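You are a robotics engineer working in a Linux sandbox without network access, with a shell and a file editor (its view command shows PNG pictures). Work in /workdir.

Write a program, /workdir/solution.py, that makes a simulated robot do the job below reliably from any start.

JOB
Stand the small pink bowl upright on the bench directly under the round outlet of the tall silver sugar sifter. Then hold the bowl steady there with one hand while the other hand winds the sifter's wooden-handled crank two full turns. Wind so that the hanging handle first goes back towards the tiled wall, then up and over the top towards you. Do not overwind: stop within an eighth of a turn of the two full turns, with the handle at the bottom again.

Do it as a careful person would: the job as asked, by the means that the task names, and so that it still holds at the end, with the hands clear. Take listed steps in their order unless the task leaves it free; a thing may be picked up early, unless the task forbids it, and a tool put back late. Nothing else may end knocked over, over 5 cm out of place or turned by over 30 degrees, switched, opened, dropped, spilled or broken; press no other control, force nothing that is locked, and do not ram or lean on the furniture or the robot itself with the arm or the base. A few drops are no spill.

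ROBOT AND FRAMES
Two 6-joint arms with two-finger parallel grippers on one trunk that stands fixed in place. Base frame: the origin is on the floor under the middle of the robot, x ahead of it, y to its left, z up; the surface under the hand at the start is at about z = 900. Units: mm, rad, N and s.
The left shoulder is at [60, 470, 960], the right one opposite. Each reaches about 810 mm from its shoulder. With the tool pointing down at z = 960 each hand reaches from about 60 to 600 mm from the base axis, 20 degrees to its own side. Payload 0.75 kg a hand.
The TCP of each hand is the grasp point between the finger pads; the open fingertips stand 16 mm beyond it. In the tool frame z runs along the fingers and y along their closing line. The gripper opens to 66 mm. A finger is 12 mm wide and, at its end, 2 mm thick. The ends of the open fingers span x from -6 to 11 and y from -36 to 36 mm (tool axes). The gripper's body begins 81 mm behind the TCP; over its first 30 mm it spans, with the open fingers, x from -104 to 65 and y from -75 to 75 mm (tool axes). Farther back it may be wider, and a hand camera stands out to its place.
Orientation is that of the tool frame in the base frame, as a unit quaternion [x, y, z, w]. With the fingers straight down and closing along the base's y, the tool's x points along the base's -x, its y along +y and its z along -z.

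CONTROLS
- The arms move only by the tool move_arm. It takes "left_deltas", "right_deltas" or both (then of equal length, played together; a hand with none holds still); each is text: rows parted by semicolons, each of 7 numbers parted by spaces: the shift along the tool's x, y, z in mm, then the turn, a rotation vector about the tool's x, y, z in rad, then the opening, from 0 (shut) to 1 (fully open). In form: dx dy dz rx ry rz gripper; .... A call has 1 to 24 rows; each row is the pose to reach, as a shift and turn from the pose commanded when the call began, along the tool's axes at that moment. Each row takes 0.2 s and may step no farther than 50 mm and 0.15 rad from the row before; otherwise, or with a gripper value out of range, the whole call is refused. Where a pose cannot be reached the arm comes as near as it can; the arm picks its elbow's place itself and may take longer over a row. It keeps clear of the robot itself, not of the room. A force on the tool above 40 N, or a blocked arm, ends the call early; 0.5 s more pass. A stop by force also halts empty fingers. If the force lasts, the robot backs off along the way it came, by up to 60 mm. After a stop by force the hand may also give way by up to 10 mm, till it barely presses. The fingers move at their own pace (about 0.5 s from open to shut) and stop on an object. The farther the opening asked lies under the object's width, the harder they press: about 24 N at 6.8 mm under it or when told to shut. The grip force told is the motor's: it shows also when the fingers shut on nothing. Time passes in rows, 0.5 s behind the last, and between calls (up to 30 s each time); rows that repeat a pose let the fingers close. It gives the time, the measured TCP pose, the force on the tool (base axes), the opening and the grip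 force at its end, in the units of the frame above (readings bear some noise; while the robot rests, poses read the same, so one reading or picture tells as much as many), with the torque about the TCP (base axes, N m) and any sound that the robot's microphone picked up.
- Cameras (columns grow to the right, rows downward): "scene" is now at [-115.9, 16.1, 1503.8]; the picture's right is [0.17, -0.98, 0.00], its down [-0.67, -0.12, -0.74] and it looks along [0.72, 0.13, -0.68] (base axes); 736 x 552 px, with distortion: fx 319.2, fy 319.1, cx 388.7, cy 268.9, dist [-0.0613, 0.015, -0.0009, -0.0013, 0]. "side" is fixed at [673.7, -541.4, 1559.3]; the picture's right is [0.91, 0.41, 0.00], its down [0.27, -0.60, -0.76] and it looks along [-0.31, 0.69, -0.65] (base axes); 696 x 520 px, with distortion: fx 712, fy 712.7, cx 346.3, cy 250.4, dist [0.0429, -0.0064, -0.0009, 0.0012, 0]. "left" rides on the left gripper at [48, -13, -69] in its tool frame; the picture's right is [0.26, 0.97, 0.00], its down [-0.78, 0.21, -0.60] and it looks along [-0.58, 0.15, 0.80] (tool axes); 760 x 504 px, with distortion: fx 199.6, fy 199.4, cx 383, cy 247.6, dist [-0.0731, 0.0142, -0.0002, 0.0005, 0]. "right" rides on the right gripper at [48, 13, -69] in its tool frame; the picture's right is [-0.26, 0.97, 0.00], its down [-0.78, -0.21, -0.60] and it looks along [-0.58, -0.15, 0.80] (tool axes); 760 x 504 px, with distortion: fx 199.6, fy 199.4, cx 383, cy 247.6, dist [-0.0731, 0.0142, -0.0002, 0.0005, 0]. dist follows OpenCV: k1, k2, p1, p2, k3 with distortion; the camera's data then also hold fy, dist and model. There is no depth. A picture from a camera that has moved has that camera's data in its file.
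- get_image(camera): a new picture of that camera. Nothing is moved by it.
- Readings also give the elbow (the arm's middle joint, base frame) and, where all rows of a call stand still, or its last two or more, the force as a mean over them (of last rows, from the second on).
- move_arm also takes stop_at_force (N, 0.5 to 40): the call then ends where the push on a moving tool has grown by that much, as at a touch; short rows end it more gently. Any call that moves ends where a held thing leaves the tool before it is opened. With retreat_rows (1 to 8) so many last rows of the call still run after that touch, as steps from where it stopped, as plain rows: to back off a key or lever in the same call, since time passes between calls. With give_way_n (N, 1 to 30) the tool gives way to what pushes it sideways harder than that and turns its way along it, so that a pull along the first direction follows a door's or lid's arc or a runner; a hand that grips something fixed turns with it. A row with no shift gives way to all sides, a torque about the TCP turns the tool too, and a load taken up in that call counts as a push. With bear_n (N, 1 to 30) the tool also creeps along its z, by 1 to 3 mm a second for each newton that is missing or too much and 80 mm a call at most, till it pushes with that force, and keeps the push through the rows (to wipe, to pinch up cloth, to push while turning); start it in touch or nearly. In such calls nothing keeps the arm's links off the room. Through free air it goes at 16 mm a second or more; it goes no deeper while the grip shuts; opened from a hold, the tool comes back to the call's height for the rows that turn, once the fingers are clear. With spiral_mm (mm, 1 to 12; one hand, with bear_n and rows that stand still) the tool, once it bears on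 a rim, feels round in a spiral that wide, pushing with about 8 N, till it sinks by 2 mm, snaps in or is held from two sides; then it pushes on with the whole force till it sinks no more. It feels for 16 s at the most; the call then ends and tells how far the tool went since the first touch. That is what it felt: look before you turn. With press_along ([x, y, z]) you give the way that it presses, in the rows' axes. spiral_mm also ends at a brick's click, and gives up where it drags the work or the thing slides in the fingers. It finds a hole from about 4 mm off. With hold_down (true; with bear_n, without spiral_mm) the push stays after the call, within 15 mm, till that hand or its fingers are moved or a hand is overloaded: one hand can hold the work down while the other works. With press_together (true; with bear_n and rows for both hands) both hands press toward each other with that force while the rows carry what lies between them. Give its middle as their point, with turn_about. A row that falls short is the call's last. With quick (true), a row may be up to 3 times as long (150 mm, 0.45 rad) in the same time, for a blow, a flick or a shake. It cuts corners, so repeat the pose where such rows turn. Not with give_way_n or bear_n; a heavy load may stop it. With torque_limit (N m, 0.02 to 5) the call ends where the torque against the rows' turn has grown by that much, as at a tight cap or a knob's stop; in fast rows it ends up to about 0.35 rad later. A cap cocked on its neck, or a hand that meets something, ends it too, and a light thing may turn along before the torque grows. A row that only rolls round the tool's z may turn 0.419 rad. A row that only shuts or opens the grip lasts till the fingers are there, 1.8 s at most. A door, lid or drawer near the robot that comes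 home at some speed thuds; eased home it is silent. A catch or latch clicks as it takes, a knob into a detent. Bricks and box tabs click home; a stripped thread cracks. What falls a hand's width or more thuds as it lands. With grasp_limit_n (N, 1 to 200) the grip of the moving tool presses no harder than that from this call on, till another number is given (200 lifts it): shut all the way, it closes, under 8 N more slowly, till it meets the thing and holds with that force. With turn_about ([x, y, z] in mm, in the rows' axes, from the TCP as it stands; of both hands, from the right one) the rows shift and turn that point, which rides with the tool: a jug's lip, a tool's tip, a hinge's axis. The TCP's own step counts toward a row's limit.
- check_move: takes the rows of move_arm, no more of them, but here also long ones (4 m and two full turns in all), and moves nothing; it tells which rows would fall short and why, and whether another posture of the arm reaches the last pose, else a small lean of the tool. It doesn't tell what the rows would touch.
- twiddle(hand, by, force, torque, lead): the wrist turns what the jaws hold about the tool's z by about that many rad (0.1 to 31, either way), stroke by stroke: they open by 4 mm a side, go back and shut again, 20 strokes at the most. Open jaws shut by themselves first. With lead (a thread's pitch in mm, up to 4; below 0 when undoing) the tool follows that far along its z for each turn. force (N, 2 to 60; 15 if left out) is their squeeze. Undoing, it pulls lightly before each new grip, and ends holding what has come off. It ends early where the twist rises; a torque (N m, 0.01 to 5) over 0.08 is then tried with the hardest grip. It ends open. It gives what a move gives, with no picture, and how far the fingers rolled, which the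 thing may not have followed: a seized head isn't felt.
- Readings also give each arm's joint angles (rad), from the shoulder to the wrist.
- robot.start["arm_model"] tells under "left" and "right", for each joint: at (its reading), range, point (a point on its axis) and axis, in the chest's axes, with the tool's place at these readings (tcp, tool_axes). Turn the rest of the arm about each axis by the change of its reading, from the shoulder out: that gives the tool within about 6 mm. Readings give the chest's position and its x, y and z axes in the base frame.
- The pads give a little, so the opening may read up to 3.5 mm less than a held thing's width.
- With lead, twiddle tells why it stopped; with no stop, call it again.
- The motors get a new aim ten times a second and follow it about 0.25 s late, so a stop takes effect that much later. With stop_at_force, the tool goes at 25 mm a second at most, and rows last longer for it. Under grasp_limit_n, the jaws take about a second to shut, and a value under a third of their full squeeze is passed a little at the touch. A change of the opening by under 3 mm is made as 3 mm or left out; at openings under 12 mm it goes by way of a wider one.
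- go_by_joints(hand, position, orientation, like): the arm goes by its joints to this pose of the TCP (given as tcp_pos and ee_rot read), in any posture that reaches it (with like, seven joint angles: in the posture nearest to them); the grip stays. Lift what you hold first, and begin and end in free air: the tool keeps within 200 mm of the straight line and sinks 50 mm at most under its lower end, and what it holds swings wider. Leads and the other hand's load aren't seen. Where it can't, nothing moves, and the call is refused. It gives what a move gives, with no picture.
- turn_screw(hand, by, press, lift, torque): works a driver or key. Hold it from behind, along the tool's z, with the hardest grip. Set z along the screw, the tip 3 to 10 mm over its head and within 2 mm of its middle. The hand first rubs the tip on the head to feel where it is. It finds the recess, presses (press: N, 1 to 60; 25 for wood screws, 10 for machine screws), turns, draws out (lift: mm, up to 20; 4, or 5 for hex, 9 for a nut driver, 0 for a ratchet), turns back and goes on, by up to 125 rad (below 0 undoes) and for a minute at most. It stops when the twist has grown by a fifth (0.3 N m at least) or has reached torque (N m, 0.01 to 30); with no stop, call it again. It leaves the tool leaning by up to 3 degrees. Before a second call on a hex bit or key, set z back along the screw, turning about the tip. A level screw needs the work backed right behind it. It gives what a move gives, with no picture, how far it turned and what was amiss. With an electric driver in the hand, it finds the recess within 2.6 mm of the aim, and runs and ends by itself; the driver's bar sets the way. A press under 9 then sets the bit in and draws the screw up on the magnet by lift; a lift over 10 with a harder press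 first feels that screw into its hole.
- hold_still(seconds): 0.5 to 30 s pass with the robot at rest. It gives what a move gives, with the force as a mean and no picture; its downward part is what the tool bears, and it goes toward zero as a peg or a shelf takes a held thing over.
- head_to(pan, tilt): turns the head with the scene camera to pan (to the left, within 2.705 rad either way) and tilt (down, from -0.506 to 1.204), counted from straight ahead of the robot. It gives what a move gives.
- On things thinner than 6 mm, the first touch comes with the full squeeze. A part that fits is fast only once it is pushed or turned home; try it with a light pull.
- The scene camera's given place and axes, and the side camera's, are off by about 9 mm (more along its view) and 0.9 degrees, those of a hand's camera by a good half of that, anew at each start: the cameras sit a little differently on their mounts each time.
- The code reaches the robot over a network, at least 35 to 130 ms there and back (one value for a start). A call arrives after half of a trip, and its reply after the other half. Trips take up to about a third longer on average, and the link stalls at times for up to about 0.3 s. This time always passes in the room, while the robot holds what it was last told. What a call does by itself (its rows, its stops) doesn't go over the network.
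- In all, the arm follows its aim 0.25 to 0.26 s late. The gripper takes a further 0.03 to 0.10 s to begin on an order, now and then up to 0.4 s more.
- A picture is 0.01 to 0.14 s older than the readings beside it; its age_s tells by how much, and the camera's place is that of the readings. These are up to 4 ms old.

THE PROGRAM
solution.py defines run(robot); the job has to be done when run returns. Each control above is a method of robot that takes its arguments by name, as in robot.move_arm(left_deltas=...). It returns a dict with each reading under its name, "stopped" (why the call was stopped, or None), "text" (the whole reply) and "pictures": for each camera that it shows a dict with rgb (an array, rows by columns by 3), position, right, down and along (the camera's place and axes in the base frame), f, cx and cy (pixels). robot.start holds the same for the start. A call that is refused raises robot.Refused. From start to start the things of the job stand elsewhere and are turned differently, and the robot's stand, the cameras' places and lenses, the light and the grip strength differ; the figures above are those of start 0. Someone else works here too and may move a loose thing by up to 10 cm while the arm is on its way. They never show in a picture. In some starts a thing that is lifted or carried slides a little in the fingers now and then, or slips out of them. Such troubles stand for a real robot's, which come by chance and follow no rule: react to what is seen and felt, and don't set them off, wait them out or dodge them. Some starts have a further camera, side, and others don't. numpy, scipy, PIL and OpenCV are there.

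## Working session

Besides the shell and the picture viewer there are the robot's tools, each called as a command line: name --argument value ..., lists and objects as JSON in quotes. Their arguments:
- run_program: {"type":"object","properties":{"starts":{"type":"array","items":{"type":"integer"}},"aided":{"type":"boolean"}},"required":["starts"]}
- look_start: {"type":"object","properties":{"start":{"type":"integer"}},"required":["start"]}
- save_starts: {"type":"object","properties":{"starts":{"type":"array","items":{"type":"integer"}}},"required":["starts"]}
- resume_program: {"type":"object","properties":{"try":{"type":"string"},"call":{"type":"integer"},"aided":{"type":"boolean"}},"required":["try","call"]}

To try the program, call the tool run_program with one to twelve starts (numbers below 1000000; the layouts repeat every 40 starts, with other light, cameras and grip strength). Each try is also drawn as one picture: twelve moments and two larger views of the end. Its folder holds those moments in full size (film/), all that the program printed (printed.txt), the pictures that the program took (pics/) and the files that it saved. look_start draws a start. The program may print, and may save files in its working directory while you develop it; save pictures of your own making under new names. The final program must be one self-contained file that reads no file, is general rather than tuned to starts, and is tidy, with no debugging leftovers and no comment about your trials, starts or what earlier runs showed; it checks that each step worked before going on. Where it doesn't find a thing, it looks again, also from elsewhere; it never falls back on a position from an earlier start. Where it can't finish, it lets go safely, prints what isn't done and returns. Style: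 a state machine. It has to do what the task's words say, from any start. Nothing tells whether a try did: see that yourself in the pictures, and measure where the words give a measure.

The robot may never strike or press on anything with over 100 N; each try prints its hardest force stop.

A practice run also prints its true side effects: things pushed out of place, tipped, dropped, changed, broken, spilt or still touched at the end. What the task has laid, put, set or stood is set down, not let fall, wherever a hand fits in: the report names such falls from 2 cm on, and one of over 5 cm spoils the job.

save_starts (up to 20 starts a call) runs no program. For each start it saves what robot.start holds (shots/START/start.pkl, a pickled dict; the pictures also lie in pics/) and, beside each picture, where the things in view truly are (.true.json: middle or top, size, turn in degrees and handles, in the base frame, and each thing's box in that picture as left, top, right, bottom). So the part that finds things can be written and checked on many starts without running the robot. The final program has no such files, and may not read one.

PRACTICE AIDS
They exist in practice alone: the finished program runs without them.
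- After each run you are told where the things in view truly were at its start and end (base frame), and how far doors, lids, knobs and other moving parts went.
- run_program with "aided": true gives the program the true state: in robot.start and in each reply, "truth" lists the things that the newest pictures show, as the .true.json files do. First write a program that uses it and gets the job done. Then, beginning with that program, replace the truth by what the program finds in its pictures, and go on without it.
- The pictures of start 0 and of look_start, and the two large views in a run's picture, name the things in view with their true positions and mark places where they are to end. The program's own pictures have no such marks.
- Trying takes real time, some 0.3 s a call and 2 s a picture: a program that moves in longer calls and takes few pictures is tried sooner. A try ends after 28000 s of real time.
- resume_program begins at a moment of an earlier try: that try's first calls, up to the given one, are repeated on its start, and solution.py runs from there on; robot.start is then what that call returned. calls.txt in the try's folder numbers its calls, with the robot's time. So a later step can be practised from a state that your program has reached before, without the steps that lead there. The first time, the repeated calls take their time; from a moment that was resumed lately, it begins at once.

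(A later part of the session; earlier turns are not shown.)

```bash
cd /workdir; cat dev/spy.py dev/build.py dev/vis.py dev/off.py dev/tile.py
```

```text
import pickle as _pk, os as _os, time as _time
np.set_printoptions(precision=1, suppress=True, linewidth=220)
TRUE={}; SPY=[None]
class Spy:
    """development only: records every reply"""
    def __init__(s, robot):
        s.r=robot; s.start=robot.start; s.Refused=robot.Refused; s.log=[('start',{}, {k:v for k,v in robot.start.items() if k!='pictures'})]
        SPY[0]=s; TRUE.update(things(robot.start)); s.states={}
    def __getattr__(s, name):
        def f(**k):
            r=getattr(s.r,name)(**k); d={a:b for a,b in r.items() if a!='pictures'}
            d['cams']={c:{a:b for a,b in p.items() if a!='rgb'} for c,p in r.get('pictures',{}).items()}
            s.log.append((name,k,d)); TRUE.update(things(r))
            if r.get('stopped'): print('   STOP call',len(s.log)-1,r['stopped'][:150])
            return r
        return f
    def save(s): _pk.dump(s.log,open('log.pkl','wb')); _pk.dump(s.states,open('states.pkl','wb'))
def things(r):
    return {a['name']:a for a in r.get('truth',[]) or []}
def _n(): return len(SPY[0].log)-1
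def _true(name,key): return TRUE.get(name,{}).get(key)
def _paint(view,sets,tag):
    im=np.clip(view.rgb[:,:,::-1]*(200/view.white),0,255).astype(np.uint8)
    f='ov_%03d.jpg'%_n()
    if _os.path.exists(f): im=cv2.imread(f)
    for pts,c in sets:
        for u,v in view.project(pts.mean(1)): cv2.circle(im,(int(round(u)),int(round(v))),1,c,-1)
    cv2.imwrite(f,im)
def _plain(o): return {k:v for k,v in o.__dict__.items() if k not in ('rig','arm','left','right','left_eye','right_eye','stroke','hand','eye','eyes') and not callable(v)}
def note_state(job,state):
    print('== %s  call %d t=%.0f'%(state.__name__,_n(),job.rig.now['time_s']))
    import copy
    SPY[0].states[(_n(),state.__name__)]=copy.deepcopy({k:(None if o is None else _plain(o)) for k,o in (('job',job),('left',job.left),('right',job.right),('left_eye',job.left_eye),('right_eye',job.right_eye),('stroke',job.stroke))})
    SPY[0].save()
def note_sifter(eye,view,spot,lean,angle,clearness):
    p=eye.arm.position; S=_true('sugar sifter stand','top')
    poses=sifter_poses(p+lean@(spot-p),angle,lean); pts=placed(outline(view,[SIFTER,CRANK],poses),poses); _paint(view,[(pts,(0,255,0))],'s')
    SPY[0].states[(_n(),'sifterview')]=dict(position=view.position,axes=view.axes,prior=eye.spot,tcp=p,found=spot,lean=lean,angle=angle,true=_true('sugar sifter crank','now'))
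    print('  %d %s sifter %s lean %s angle %.0f (true %s) clear %.2f n %d'%(_n(),eye.arm.side,spot if S is None else spot-np.array(S),np.degrees(rotvec(eye.lean@lean)),angle,_true('sugar sifter crank','now'),clearness,len(pts)))
def note_bowl(job,view,foot,axes,clearness,pink):
    B=_true('small bowl','centre'); poses=[(axes,foot)]; _paint(view,[(placed(outline(view,[BOWL],poses),poses),(255,255,0))],'b')
    c=foot+axes[:,2]*56-28*UP; SPY[0].states[(_n(),'bowlview')]=dict(position=view.position,axes=view.axes,prior=job.bowl,found=c,true=B,tilt=_true('small bowl','tilt'))
    print('  %d bowl %s tilt %.0f clear %.2f pink %.2f | true %s tilt %s err %s | tcp %s gap %.1f'%(_n(),c,np.degrees(np.arccos(axes[2,2])),clearness,pink,B,_true('small bowl','tilt'),None if B is None else c-np.array(B),job.left.position,job.left.gap))
def note_wind(job,target,lag):
    arm=job.right; a=job.angle; end=job.stroke.point(a,127+job.stroke.GRIP); loc=(job.right_eye.lean.T@arm.frame).T@(end-arm.position)
    print('     wind to %.0f lag %.1f drive %.1f end-in-tool %s gap %.1f f %s q %s'%(target,lag,job.drive,loc,arm.gap,np.round(job.rig.now['right_force']),np.round(arm.angles*100)))
def resume(robot, run, call, name):
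    """development only: the Job at a moment of an earlier try"""
    log=_pk.load(open('/workdir/runs/%s/log.pkl'%run,'rb'))[:call+1]; now={}
    for n,k,d in log: now.update(d); TRUE.update(things(d))
    now.update({k:v for k,v in robot.start.items() if v is not None and k!='pictures'})
    now['pictures']=_pk.load(open('/workdir/shots/0/start.pkl','rb'))['pictures']
    spy=Spy(robot); spy.start=now; spy.log=list(log); job=Job(spy)
    st=_pk.load(open('/workdir/runs/%s/states.pkl'%run,'rb'))[(call,name)]
    for k,o in (('job',job),('left',job.left),('right',job.right),('left_eye',job.left_eye),('right_eye',job.right_eye)): o.__dict__.update(st[k])
    if st['stroke'] is not None: job.stroke=Stroke(job.right,st['stroke']['spot']); job.stroke.__dict__.update(st['stroke'])
    return spy,job
import sys,re
mode=sys.argv[1]
s=''.join(open('/workdir/dev/%s.py'%f).read() for f in ('core','see','bowl','stroke','job'))
if mode=='final':
    s=''.join(l for l in s.splitlines(True) if not l.rstrip().endswith('#dbg'))
else:
    s+=open('/workdir/dev/spy.py').read()
    if mode=='resume':
        run,call,name=sys.argv[2:5]
        s+='''
def run(robot):
    spy,job=resume(robot,%r,%s,%r)
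    job.survey=getattr(job,%r)
    job.run(); spy.save()
'''%(run,call,name,sys.argv[5] if len(sys.argv)>5 and not sys.argv[5].endswith('.py') else name)
    for f in sys.argv[2:]:
        if f.endswith('.py'): s+=open(f).read()
compile(s,'solution.py','exec')
open('/workdir/solution.py','w').write(s)
import sys,pickle,json,glob,time
for f in ('core','see'): exec(open('/workdir/dev/%s.py'%f).read())
np.set_printoptions(precision=1,suppress=True,linewidth=220)
def start(s): return pickle.load(open(f'/workdir/shots/{s}/start.pkl','rb'))
def truth(s):
    th={}
    for f in glob.glob(f'/workdir/shots/{s}/pics/*.true.json'):
        for t in json.load(open(f))['things']: th[t['name']]=t
    return th
def draw(view,sets,box=None,z=1.5,text=''):
    im=np.clip(view.rgb[:,:,::-1]*(200/view.white),0,255).astype(np.uint8)
    im=cv2.resize(im,None,fx=z,fy=z,interpolation=cv2.INTER_CUBIC)
    for pts,c in zip(sets,[(0,255,0),(255,255,0),(255,0,255),(0,255,255)]):
        for u,v in (view.project(pts.mean(1))+0.5)*z-0.5: cv2.circle(im,(int(round(u)),int(round(v))),1,c,-1)
    if box is not None:
        u,v,w,h=box; im=cv2.getRectSubPix(im,(int(w*z),int(h*z)),(float(u*z),float(v*z)))
    cv2.putText(im,text,(4,14),0,0.45,(0,255,255),1)
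    return im
def sheet(ims,n,out='/tmp/a.png'):
    ims=list(ims)
    while len(ims)%n: ims.append(ims[0]*0)
    cv2.imwrite(out,np.vstack([np.hstack(ims[i:i+n]) for i in range(0,len(ims),n)]))
def runpics(run,cam):
    """(call, picture, readings so far, truth) for each picture of a run"""
    log=pickle.load(open('/workdir/runs/%s/log.pkl'%run,'rb')); now={}; out=[]
    files=sorted(glob.glob('/workdir/runs/%s/pics/*_%s.png'%(run,cam)))[1:]; T={}
    for i,(n,k,d) in enumerate(log):
        now={**now,**d}; T={**T,**{t['name']:t for t in d.get('truth',[]) or []}}
        if n=='get_image' and k['camera']==cam: out.append([i,dict(d['cams'][cam]),now,T])
    out=out[-len(files):]; files=files[-len(out):]
    for o,f in zip(out,files): o[1]['rgb']=cv2.imread(f)[:,:,::-1]
    return out
def tool(now,side): return np.array(now[side+'_tcp_pos']),Rotation.from_quat(now[side+'_ee_rot']).as_matrix()
def mount(s,side):
    st=start(s); v=View(st['pictures'][side]); p,R=tool(st,side); return R.T@(v.position-p)+camera_offset(v,p,R,66)[0]
def handview(pic,now,side,m):
    v=View(pic); p,R=tool(now,side); v.position=p+R@m; return v,p,R
def views(run,kind):
    """logged views of a run: (call, camera, View, record)"""
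    st=pickle.load(open('/workdir/runs/%s/states.pkl'%run,'rb')); log=pickle.load(open('/workdir/runs/%s/log.pkl'%run,'rb'))
    calls=[(i,k['camera'],d) for i,(n,k,d) in enumerate(log) if n=='get_image']
    files=sorted(f for f in glob.glob('/workdir/runs/%s/pics/*.png'%run) if '/000_' not in f); calls=calls[-len(files):]
    for (i,cam,d),f in zip(calls,files):
        if (i,kind) in st:
            pic=dict(d['cams'][cam]); pic['rgb']=cv2.imread(f)[:,:,::-1]; v=View(pic); r=st[(i,kind)]; v.position,v.axes=r['position'],r['axes']
            yield i,cam,v,r
exec(open('/workdir/dev/vis.py').read())
import re
class Fake:
    def __init__(s,st): s.start=st
def data(run,side,last=10**9):
    log=pickle.load(open('/workdir/runs/%s/log.pkl'%run,'rb')); rig=Rig(Fake(log[0][2])); arm=getattr(rig,side); nows=[]; now={}
    for n,k,d in log: now={**now,**d}; nows.append(now)
    out=[]
    for l in open('/workdir/runs/%s/printed.txt'%run):
        m=re.match(r'\s+(\d+) %s sifter \[(.*?)\] lean \[(.*?)\] angle (\S+) \(true (\S+)\) clear (\S+)'%side,l)
        if m and int(m[1])<=last and float(m[6])>0.36:
            rig.now=nows[int(m[1])]; q=arm.angles; tcp,R,J,pts=arm.forward(q)
            out.append((int(m[1]),q,np.array(m[2].split(),float),np.array(m[3].split(),float),J,R,arm.gap))
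    return out
if __name__=='__main__':
  for run,side,last in (('016_start0','right',999),('017_start9','right',999),('017_start11','right',103),('016_start0','left',999),('017_start9','left',999),('017_start11','left',999)):
    D=data(run,side,last); A=[];b=[]
    for i,q,s,l,J,R,g in D:
        A.append(np.hstack([-J[:3]*np.pi/180,np.eye(3)])/2); b.append(s/2)
        A.append(np.hstack([-J[3:],np.zeros((3,3))])/0.7); b.append(l/0.7)
    A=np.vstack(A+[np.diag([1/2]*6+[1/3]*3)]); b=np.r_[np.concatenate(b),np.zeros(9)]
    x=np.linalg.lstsq(A,b,rcond=None)[0]; r=(b-A@x)[:-9].reshape(-1,6)*[2,2,2,.7,.7,.7]
    print(run,side,'offsets',x,'rms',r.std(0))
    if side=='right':
        for d,e in zip(D,r): print('   ',d[0],np.round(d[1],1),'gap %2.0f'%d[6],e)
import sys, cv2, numpy as np, os
out=sys.argv[1]; n=int(sys.argv[2]); w=int(sys.argv[3]); ims=[]
for f in sys.argv[4:]:
    im=cv2.imread(f); h=int(w*0.72); s=min(w/im.shape[1],h/im.shape[0])
    im=cv2.resize(im,None,fx=s,fy=s,interpolation=cv2.INTER_AREA if s<1 else cv2.INTER_CUBIC); o=np.zeros((h,w,3),np.uint8); o[:im.shape[0],:im.shape[1]]=im[:h,:w]
    cv2.putText(o,f.replace('runs/','')[-44:],(5,16),0,0.5,(0,255,0),1); ims.append(o)
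while len(ims)%n: ims.append(ims[0]*0)
cv2.imwrite(out,np.vstack([np.hstack(ims[i:i+n]) for i in range(0,len(ims),n)]))
```

```bash
cd /workdir; ls runs; ls runs/017_start9 | head -30; cat runs/017_start9/printed.txt | cut -c1-220 | head -170
```

```text
003_start5
004_start5
005_start12
005_start24
005_start37
005_start52
006_start12
006_start24
006_start37
007_start5
008_start5
009_start5
010_start5
011_start5
012_start5
013_start5
014_start5
015_start5
016_start0
017_start10
017_start11
017_start2
017_start9
calls.txt
film
film.png
log.pkl
ov_011.jpg
ov_013.jpg
ov_015.jpg
ov_017.jpg
ov_020.jpg
ov_025.jpg
ov_028.jpg
ov_031.jpg
ov_035.jpg
ov_039.jpg
ov_041.jpg
ov_044.jpg
ov_047.jpg
ov_050.jpg
ov_052.jpg
ov_056.jpg
ov_060.jpg
ov_063.jpg
ov_066.jpg
ov_071.jpg
ov_073.jpg
ov_076.jpg
ov_078.jpg
ov_080.jpg
ov_082.jpg
ov_086.jpg
== survey  call 0 t=0
scene sifter [588.4  89.2 896.6] 0.39688146114349365
== find_bowl  call 8 t=18
  11 bowl [309.7 159.  927. ] tilt 8 clear 0.53 pink 0.97 | true [312.0, 144.0, 928.0] tilt 0 err [-2.3 15.  -1. ] | tcp [ 331.   290.9 1119.9] gap 65.9
  13 left sifter [ 2.9 21.3  3. ] lean [-0.3  0.6 -0.4] angle 1 (true 0.0) clear 0.49 n 649
  13 bowl [323.7 145.2 920.4] tilt 4 clear 0.73 pink 0.86 | true [312.0, 144.0, 928.0] tilt 0 err [11.7  1.2 -7.6] | tcp [ 365.1  215.8 1086. ] gap 65.9
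== take_bowl  call 13 t=24
dip 60 homing False
  15 bowl [316.6 143.7 916.6] tilt 2 clear 0.66 pink 0.86 | true [312.0, 144.0, 928.0] tilt 0 err [  4.6  -0.3 -11.4] | tcp [ 307.8  215.8 1029.4] gap 30.0
  17 bowl [313.8 146.9 922.9] tilt 4 clear 0.64 pink 0.67 | true [312.0, 144.0, 928.0] tilt 0 err [ 1.8  2.9 -5.1] | tcp [323.2 191.8 975. ] gap 30.0
  20 bowl [313.6 146.8 924.5] tilt 3 clear 0.55 pink 0.63 | true [312.0, 144.0, 928.0] tilt 0 err [ 1.6  2.8 -3.5] | tcp [335.3 180.6 947.4] gap 30.0
== carry_bowl  call 23 t=36
  25 bowl [315.  143.5 938.6] tilt 5 clear 0.41 pink 0.40 | true [314.0, 143.0, 941.0] tilt 2 err [ 1.   0.5 -2.4] | tcp [333.3 179.7 960.1] gap 6.1
  28 bowl [390.2 107.6 936.1] tilt 2 clear 0.42 pink 0.57 | true [388.0, 109.0, 941.0] tilt 2 err [ 2.2 -1.4 -4.9] | tcp [405.5 146.6 960.3] gap 6.1
  31 bowl [462.2  75.3 938.3] tilt 4 clear 0.41 pink 0.41 | true [460.0, 75.0, 941.0] tilt 2 err [ 2.2  0.3 -2.7] | tcp [475.8 113.6 960.2] gap 6.1
== check_bowl  call 33 t=46
  35 bowl [462.7  77.7 924.8] tilt 4 clear 0.64 pink 0.64 | true [461.0, 75.0, 928.0] tilt 0 err [ 1.7  2.7 -3.2] | tcp [475.5 113.3 951.6] gap 30.0
miss 130.90767628288418
== take_bowl  call 37 t=51
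dip 42 homing True
  39 left sifter [ 4.7 14.3  1.4] lean [-0.   1.9 -0.7] angle 0 (true 0.0) clear 0.57 n 271
  39 bowl [471.8  80.2 922.9] tilt 3 clear 0.67 pink 0.91 | true [461.0, 75.0, 928.0] tilt 0 err [10.8  5.2 -5.1] | tcp [ 417.8  154.1 1019.5] gap 30.0
  41 left sifter [ 7.5 11.2 -2.2] lean [-1.   1.3 -0.3] angle 0 (true 0.0) clear 0.73 n 94
  41 bowl [467.7  78.4 923.4] tilt 4 clear 0.57 pink 0.67 | true [461.0, 75.0, 928.0] tilt 0 err [ 6.7  3.4 -4.6] | tcp [461.4 132.6 976.1] gap 30.0
  44 left sifter [10.   8.6 -4.6] lean [-2.7  1.9  0.3] angle 0 (true 0.0) clear 0.65 n 54
  44 bowl [466.9  78.9 921.7] tilt 2 clear 0.64 pink 0.60 | true [461.0, 75.0, 928.0] tilt 0 err [ 5.9  3.9 -6.3] | tcp [483.2 113.3 948.1] gap 30.0
== carry_bowl  call 45 t=61
  47 left sifter [11.6  6.4 -4.4] lean [-2.3  2.   0. ] angle -0 (true 0.0) clear 0.60 n 82
  47 bowl [470.4  74.9 933.9] tilt 2 clear 0.44 pink 0.56 | true [466.0, 73.0, 939.0] tilt 5 err [ 4.4  1.9 -5.1] | tcp [481.9 114.  959.1] gap 8.6
  50 left sifter [ 3.4  3.8 -3.2] lean [0.4 0.4 0.9] angle 0 (true 0.0) clear 0.59 n 348
  50 bowl [551.9  76.6 935.7] tilt 1 clear 0.44 pink 0.56 | true [549.0, 74.0, 938.0] tilt 5 err [ 2.9  2.6 -2.3] | tcp [560.7 115.7 957.9] gap 8.6
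  52 left sifter [ 2.3  3.6 -2.8] lean [0.4 0.2 1.3] angle 1 (true 0.0) clear 0.57 n 318
  52 bowl [593.   71.7 933.8] tilt 4 clear 0.40 pink 0.40 | true [590.0, 71.0, 936.0] tilt 4 err [ 3.   0.7 -2.2] | tcp [599.2 111.8 957.7] gap 8.6
== check_bowl  call 54 t=71
  56 left sifter [ 2.5  4.6 -3. ] lean [0.1 0.2 1. ] angle 1 (true 0.0) clear 0.61 n 271
  56 bowl [600.6  76.6 924.2] tilt 2 clear 0.62 pink 0.62 | true [596.0, 72.0, 928.0] tilt 0 err [ 4.6  4.6 -3.8] | tcp [602.3 115.9 952. ] gap 30.6
miss 8.339862875401218
== take_bowl  call 58 t=77
dip 42 homing True
  60 left sifter [ 3.9  3.3 -3.8] lean [0.4 0.6 1. ] angle -0 (true 0.0) clear 0.53 n 384
  60 bowl [601.6  75.5 924.3] tilt 5 clear 0.63 pink 0.82 | true [596.0, 72.0, 928.0] tilt 0 err [ 5.6  3.5 -3.7] | tcp [ 547.4  146.9 1019. ] gap 30.6
  63 left sifter [ 3.1  4.  -2.6] lean [0.5 0.5 1. ] angle 0 (true 0.0) clear 0.57 n 423
  63 bowl [601.7  75.5 925.1] tilt 5 clear 0.61 pink 0.60 | true [596.0, 72.0, 928.0] tilt 0 err [ 5.7  3.5 -2.9] | tcp [584.8 126.  977.2] gap 30.6
  66 left sifter [ 1.9  4.2 -3.1] lean [-0.1 -0.   1.1] angle 2 (true 0.0) clear 0.61 n 263
  66 bowl [599.8  76.4 924.9] tilt 1 clear 0.62 pink 0.53 | true [596.0, 72.0, 928.0] tilt 0 err [ 3.8  4.4 -3.1] | tcp [613.8 111.7 949.7] gap 30.6
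== carry_bowl  call 68 t=88
  71 left sifter [ 2.3  2.9 -2.9] lean [0.5 0.5 1.2] angle 1 (true 0.0) clear 0.56 n 350
  71 bowl [602.4  77.2 934.2] tilt 1 clear 0.47 pink 0.56 | true [598.0, 73.0, 937.0] tilt 1 err [ 4.4  4.2 -2.8] | tcp [610.6 112.9 959.3] gap 9.7
  73 left sifter [ 2.1  3.8 -3.4] lean [0.3 0.4 1.2] angle 1 (true 0.0) clear 0.49 n 358
  73 bowl [591.1  72.  934.4] tilt 1 clear 0.43 pink 0.58 | true [588.0, 69.0, 938.0] tilt 1 err [ 3.1  3.  -3.6] | tcp [601.4 108.  961.3] gap 9.7
== check_bowl  call 74 t=94
  76 left sifter [ 2.8  3.5 -3.2] lean [0.3 0.3 1.3] angle 1 (true 0.0) clear 0.57 n 281
  76 bowl [593.7  73.8 923.9] tilt 2 clear 0.58 pink 0.58 | true [590.0, 70.0, 928.0] tilt 0 err [ 3.7  3.8 -4.1] | tcp [601.9 107.9 953.7] gap 29.6
miss 0.9946502827416082
  78 bowl [595.7  71.2 924.6] tilt 2 clear 0.42 pink 0.59 | true [592.0, 67.0, 928.0] tilt 0 err [ 3.7  4.2 -3.4] | tcp [602.5 109.4 953.6] gap 8.4
== take_handle  call 78 t=99
  80 right sifter [-0.8 -0.2 -5. ] lean [ 1.9 -0.3  0.5] angle 2 (true 0.0) clear 0.57 n 313
  82 right sifter [ 2.1 -3.3 -4.4] lean [2.5 0.7 0.5] angle 1 (true 0.0) clear 0.57 n 401
handle gap 23.2
== wind  call 84 t=110
  86 right sifter [ 5.8 -8.4 -3.4] lean [ 1.2  1.2 -0.3] angle 23 (true 22.4) clear 0.55 n 424
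     wind to 28 lag 5.5 drive 5.0 end-in-tool [-18.2  -1.5 -14.3] gap 22.8 f [-24. -16.  -5.] q [ 62.  72.  95.  15.  44. 179.]
  88 right sifter [ 10.  -11.2  -2.5] lean [ 0.9  2.2 -0.4] angle 48 (true 48.8) clear 0.54 n 534
     wind to 55 lag 7.9 drive 5.4 end-in-tool [-16.4  -0.9 -13.8] gap 22.6 f [-8. -6. -4.] q [ 61.  76.  94.  -2.  16. 178.]
  90 right sifter [ 11.2 -13.5  -6.1] lean [ 1.   0.8 -1. ] angle 84 (true 82.9) clear 0.60 n 512
     wind to 83 lag -1.4 drive 6.1 end-in-tool [-14.6  -1.5  -7.8] gap 23.6 f [-19. -15.  -7.] q [ 59.  78.  94.  -4. -15. 160.]
  92 right sifter [ 14.8 -15.2  -3.7] lean [ 0.7  1.3 -1.4] angle 114 (true 113.4) clear 0.63 n 405
     wind to 110 lag -3.9 drive 6.0 end-in-tool [-14.5  -0.7  -6.7] gap 23.8 f [-4. -5.  1.] q [ 57.  80.  94. -14. -44. 152.]
  94 right sifter [ 17.3 -16.4  -1.7] lean [ 0.9  0.4 -1.4] angle 139 (true 138.2) clear 0.58 n 371
     wind to 137 lag -1.8 drive 5.7 end-in-tool [-12.9  -0.6  -9. ] gap 23.6 f [-18. -13.  -1.] q [ 54.  82.  92. -36. -68. 155.]
  96 right sifter [ 16.7 -16.2  -0.2] lean [ 1.7  1.1 -3.1] angle 164 (true 164.4) clear 0.49 n 330
     wind to 165 lag 0.3 drive 5.5 end-in-tool [-10.4   0.5 -11.3] gap 23.6 f [-18. -14.  -1.] q [ 54.  85.  92. -40. -95. 136.]
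   STOP call 97 stopped in row 4 (right hand): the held thing left the tool; the commanded pose is now the measured one
  98 right sifter [ 18.4 -15.8   1.7] lean [ 1.2  2.1 -3.4] angle 199 (true 199.1) clear 0.50 n 269
     wind to 192 lag -6.5 drive 5.5 end-in-tool [-11.2   1.2 -16.5] gap 21.7 f [ 7.  6. -1.] q [  56.   88.   93.  -40. -124.  114.]
== drop_handle  call 98 t=127
  103 right sifter [ 17.2 -14.2   7.9] lean [ 1.2  3.3 -3.7] angle 201 (true 202.6) clear 0.76 n 173
== take_handle  call 104 t=138
  106 right sifter [12.4 -2.  -0.6] lean [1.1 1.8 2.5] angle 207 (true 202.6) clear 0.47 n 675
handle gap 23.4
== wind  call 108 t=144
   STOP call 109 stopped in row 4 (right hand): the held thing left the tool; the commanded pose is now the measured one
  110 right sifter [ 6.2 -3.9  0.6] lean [0.9 2.8 1.9] angle 228 (true 225.9) clear 0.41 n 462
     wind to -124 lag 7.7 drive 5.5 end-in-tool [-13.2  -1.2 -20.6] gap 21.3 f [-10.  -7.  -5.] q [ 65.  46.  93.  38.  79. 175.]
== drop_handle  call 110 t=146
  115 right sifter [ 5.5 -0.4 -0.5] lean [1.3 1.2 1.9] angle 228 (true 225.5) clear 0.45 n 776
== take_handle  call 115 t=151
  117 right sifter [ 5.2 -1.8 -0.6] lean [1.5 1.3 1.9] angle 227 (true 225.5) clear 0.45 n 685
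handle gap 23.0
== wind  call 119 t=159
  121 right sifter [ 2.5 -4.2  4.7] lean [1.1 2.2 1. ] angle 264 (true 261.2) clear 0.37 n 673
     wind to -103 lag -7.1 drive 5.5 end-in-tool [-12.4  -0.9 -18.8] gap 21.1 f [-4. -6.  0.] q [ 66.  48.  94.  39.  98. 195.]
  123 right sifter [ 1.6 -3.8  2.2] lean [1.4 1.8 1. ] angle 282 (true 281.4) clear 0.43 n 576
     wind to -74 lag 4.5 drive 5.0 end-in-tool [ -6.9  -0.7 -18.1] gap 19.9 f [-4. -3.  2.] q [ 65.  53.  94.  40. 104. 200.]
  125 right sifter [ 1.3 -3.8  2.3] lean [1.8 1.8 0.5] angle 311 (true 309.9) clear 0.51 n 501
     wind to -44 lag 4.6 drive 5.3 end-in-tool [ -4.4  -1.4 -22.9] gap 18.4 f [-10.  -2.   2.] q [ 63.  60.  94.  40.  98. 195.]
  127 right sifter [ 0.8 -5.   1.1] lean [1.8 1.6 0.2] angle 340 (true 338.1) clear 0.53 n 478
     wind to -15 lag 5.3 drive 5.7 end-in-tool [ -2.   -1.3 -26.9] gap 17.5 f [-24. -13.  -3.] q [ 61.  68.  93.  38.  83. 184.]
  129 right sifter [ 3.4 -7.  -1.6] lean [ 1.5  1.1 -0. ] angle 367 (true 365.6) clear 0.53 n 365
     wind to 15 lag 8.4 drive 6.1 end-in-tool [ -6.9  -1.7 -23.1] gap 18.8 f [-16. -11.  -4.] q [ 61.  72.  93.  29.  59. 175.]
  131 right sifter [  8.1 -10.1  -2.9] lean [ 0.8  1.2 -0.5] angle 397 (true 397.5) clear 0.53 n 438
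     wind to 44 lag 7.5 drive 6.8 end-in-tool [ -9.6  -0.8 -16.8] gap 20.3 f [-23. -15.  -5.] q [ 61.  75.  93.   5.  29. 178.]
  133 right sifter [ 11.4 -13.4  -2.3] lean [ 0.8  2.  -1.1] angle 429 (true 430.3) clear 0.61 n 542
     wind to 74 lag 4.8 drive 7.4 end-in-tool [ -9.1  -1.1 -11.5] gap 21.7 f [-12. -11.  -0.] q [ 58.  78.  93.  -1.  -4. 164.]
  135 right sifter [ 12.5 -15.2  -1.2] lean [ 0.6  1.4 -1.4] angle 467 (true 469.0) clear 0.65 n 381
     wind to 103 lag -4.0 drive 7.8 end-in-tool [-8.4 -0.2 -8.4] gap 23.0 f [ 0. -3.  0.] q [ 57.  79.  93.  -6. -36. 151.]
   STOP call 136 stopped in row 4 (right hand): the held thing left the tool; the commanded pose is now the measured one
  137 right sifter [ 17.4 -16.4  -1.7] lean [ 0.7  0.7 -1.3] angle 505 (true 504.6) clear 0.55 n 342
     wind to 133 lag -12.5 drive 7.5 end-in-tool [ -6.3  -0.5 -13.2] gap 21.1 f [-3. -2. -0.] q [ 55.  79.  93. -33. -66. 155.]
== drop_handle  call 137 t=182
  142 right sifter [ 17.7 -17.1   6.4] lean [ 0.6 -0.1 -2.9] angle 511 (true 512.5) clear 0.69 n 181
== take_handle  call 142 t=187
  144 right sifter [ 17.6 -14.7   9.9] lean [ 0.6 -2.3 -3.8] angle 509 (true 512.5) clear 0.50 n 257
handle gap 20.5
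== wind  call 146 t=194
   STOP call 147 stopped in row 4 (right hand): the held thing left the tool; the commanded pose is now the measured one
  148 right sifter [ 18.2 -14.2   8.4] lean [-0.6  1.7 -3.1] angle 557 (true 544.9) clear 0.37 n 302
     wind to 170 lag -26.2 drive 7.5 end-in-tool [  1.7  17.7 -31.8] gap 18.1 f [ 2.  2. -1.] q [ 56.  82.  92. -40. -99. 132.]
== drop_handle  call 148 t=196
  153 right sifter [ 17.7 -14.5   7.8] lean [ 0.8  2.5 -3.8] angle 564 (true 564.7) clear 0.77 n 154
== take_handle  call 154 t=206
  156 right sifter [12.  -3.1  0.3] lean [1.  2.  2.3] angle 569 (true 564.7) clear 0.45 n 679
handle gap 22.2
== wind  call 158 t=213
  160 right sifter [ 4.5 -3.9  3.3] lean [0.9 2.  1.6] angle 604 (true 601.9) clear 0.35 n 612
     wind to -121 lag -5.0 drive 7.5 end-in-tool [-10.2  -1.1 -22.5] gap 20.3 f [-7. -8.  1.] q [ 65.  46.  94.  40.  88. 183.]
  162 right sifter [ 1.7 -3.8 -0.1] lean [1.8 1.2 1. ] angle 631 (true 631.9) clear 0.42 n 651
     wind to -90 lag -1.7 drive 7.1 end-in-tool [-10.7  -0.9 -16.5] gap 20.7 f [ -9. -12.   1.] q [ 65.  50.  93.  39. 103. 199.]
  164 right sifter [ 2.8 -3.8 -0.2] lean [1.8 1.5 0.9] angle 659 (true 659.3) clear 0.49 n 528
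     wind to -60 lag 1.2 drive 6.9 end-in-tool [ -7.4  -0.5 -18.2] gap 19.8 f [-14.  -7.  -0.] q [ 64.  57.  93.  39. 103. 200.]
  166 right sifter [ 1.6 -4.2  1.2] lean [1.6 1.5 0.6] angle 686 (true 685.0) clear 0.52 n 484
     wind to -30 lag 3.8 drive 7.0 end-in-tool [ -5.   -1.2 -21.6] gap 18.8 f [-23. -10.   0.] q [ 62.  64.  94.  39.  92. 191.]
  168 right sifter [ 1.7 -5.8 -0.3] lean [1.7 1.5 0.1] angle 714 (true 712.7) clear 0.56 n 468
     wind to 0 lag 5.7 drive 7.3 end-in-tool [ -3.4  -1.7 -24.3] gap 18.2 f [-18. -10.  -3.] q [ 60.  70.  94.  36.  71. 177.]
== drop_handle  call 168 t=227
  173 right sifter [-1.3 -3.6  0.8] lean [2.1 1.1 0.4] angle 710 (true 708.2) clear 0.56 n 338
== let_go  call 173 t=232
  178 left sifter [ 4.2  3.7 -3.5] lean [-0.2  0.7  1.3] angle 1 (true 708.2) clear 0.43 n 401
  178 bowl [600.5  69.8 922.8] tilt 5 clear 0.64 pink 0.74 | true [594.0, 66.0, 928.0] tilt 0 err [ 6.5  3.8 -5.2] | tcp [ 563.   129.5 1001.5] gap 30.0
== finish  call 179 t=245
```

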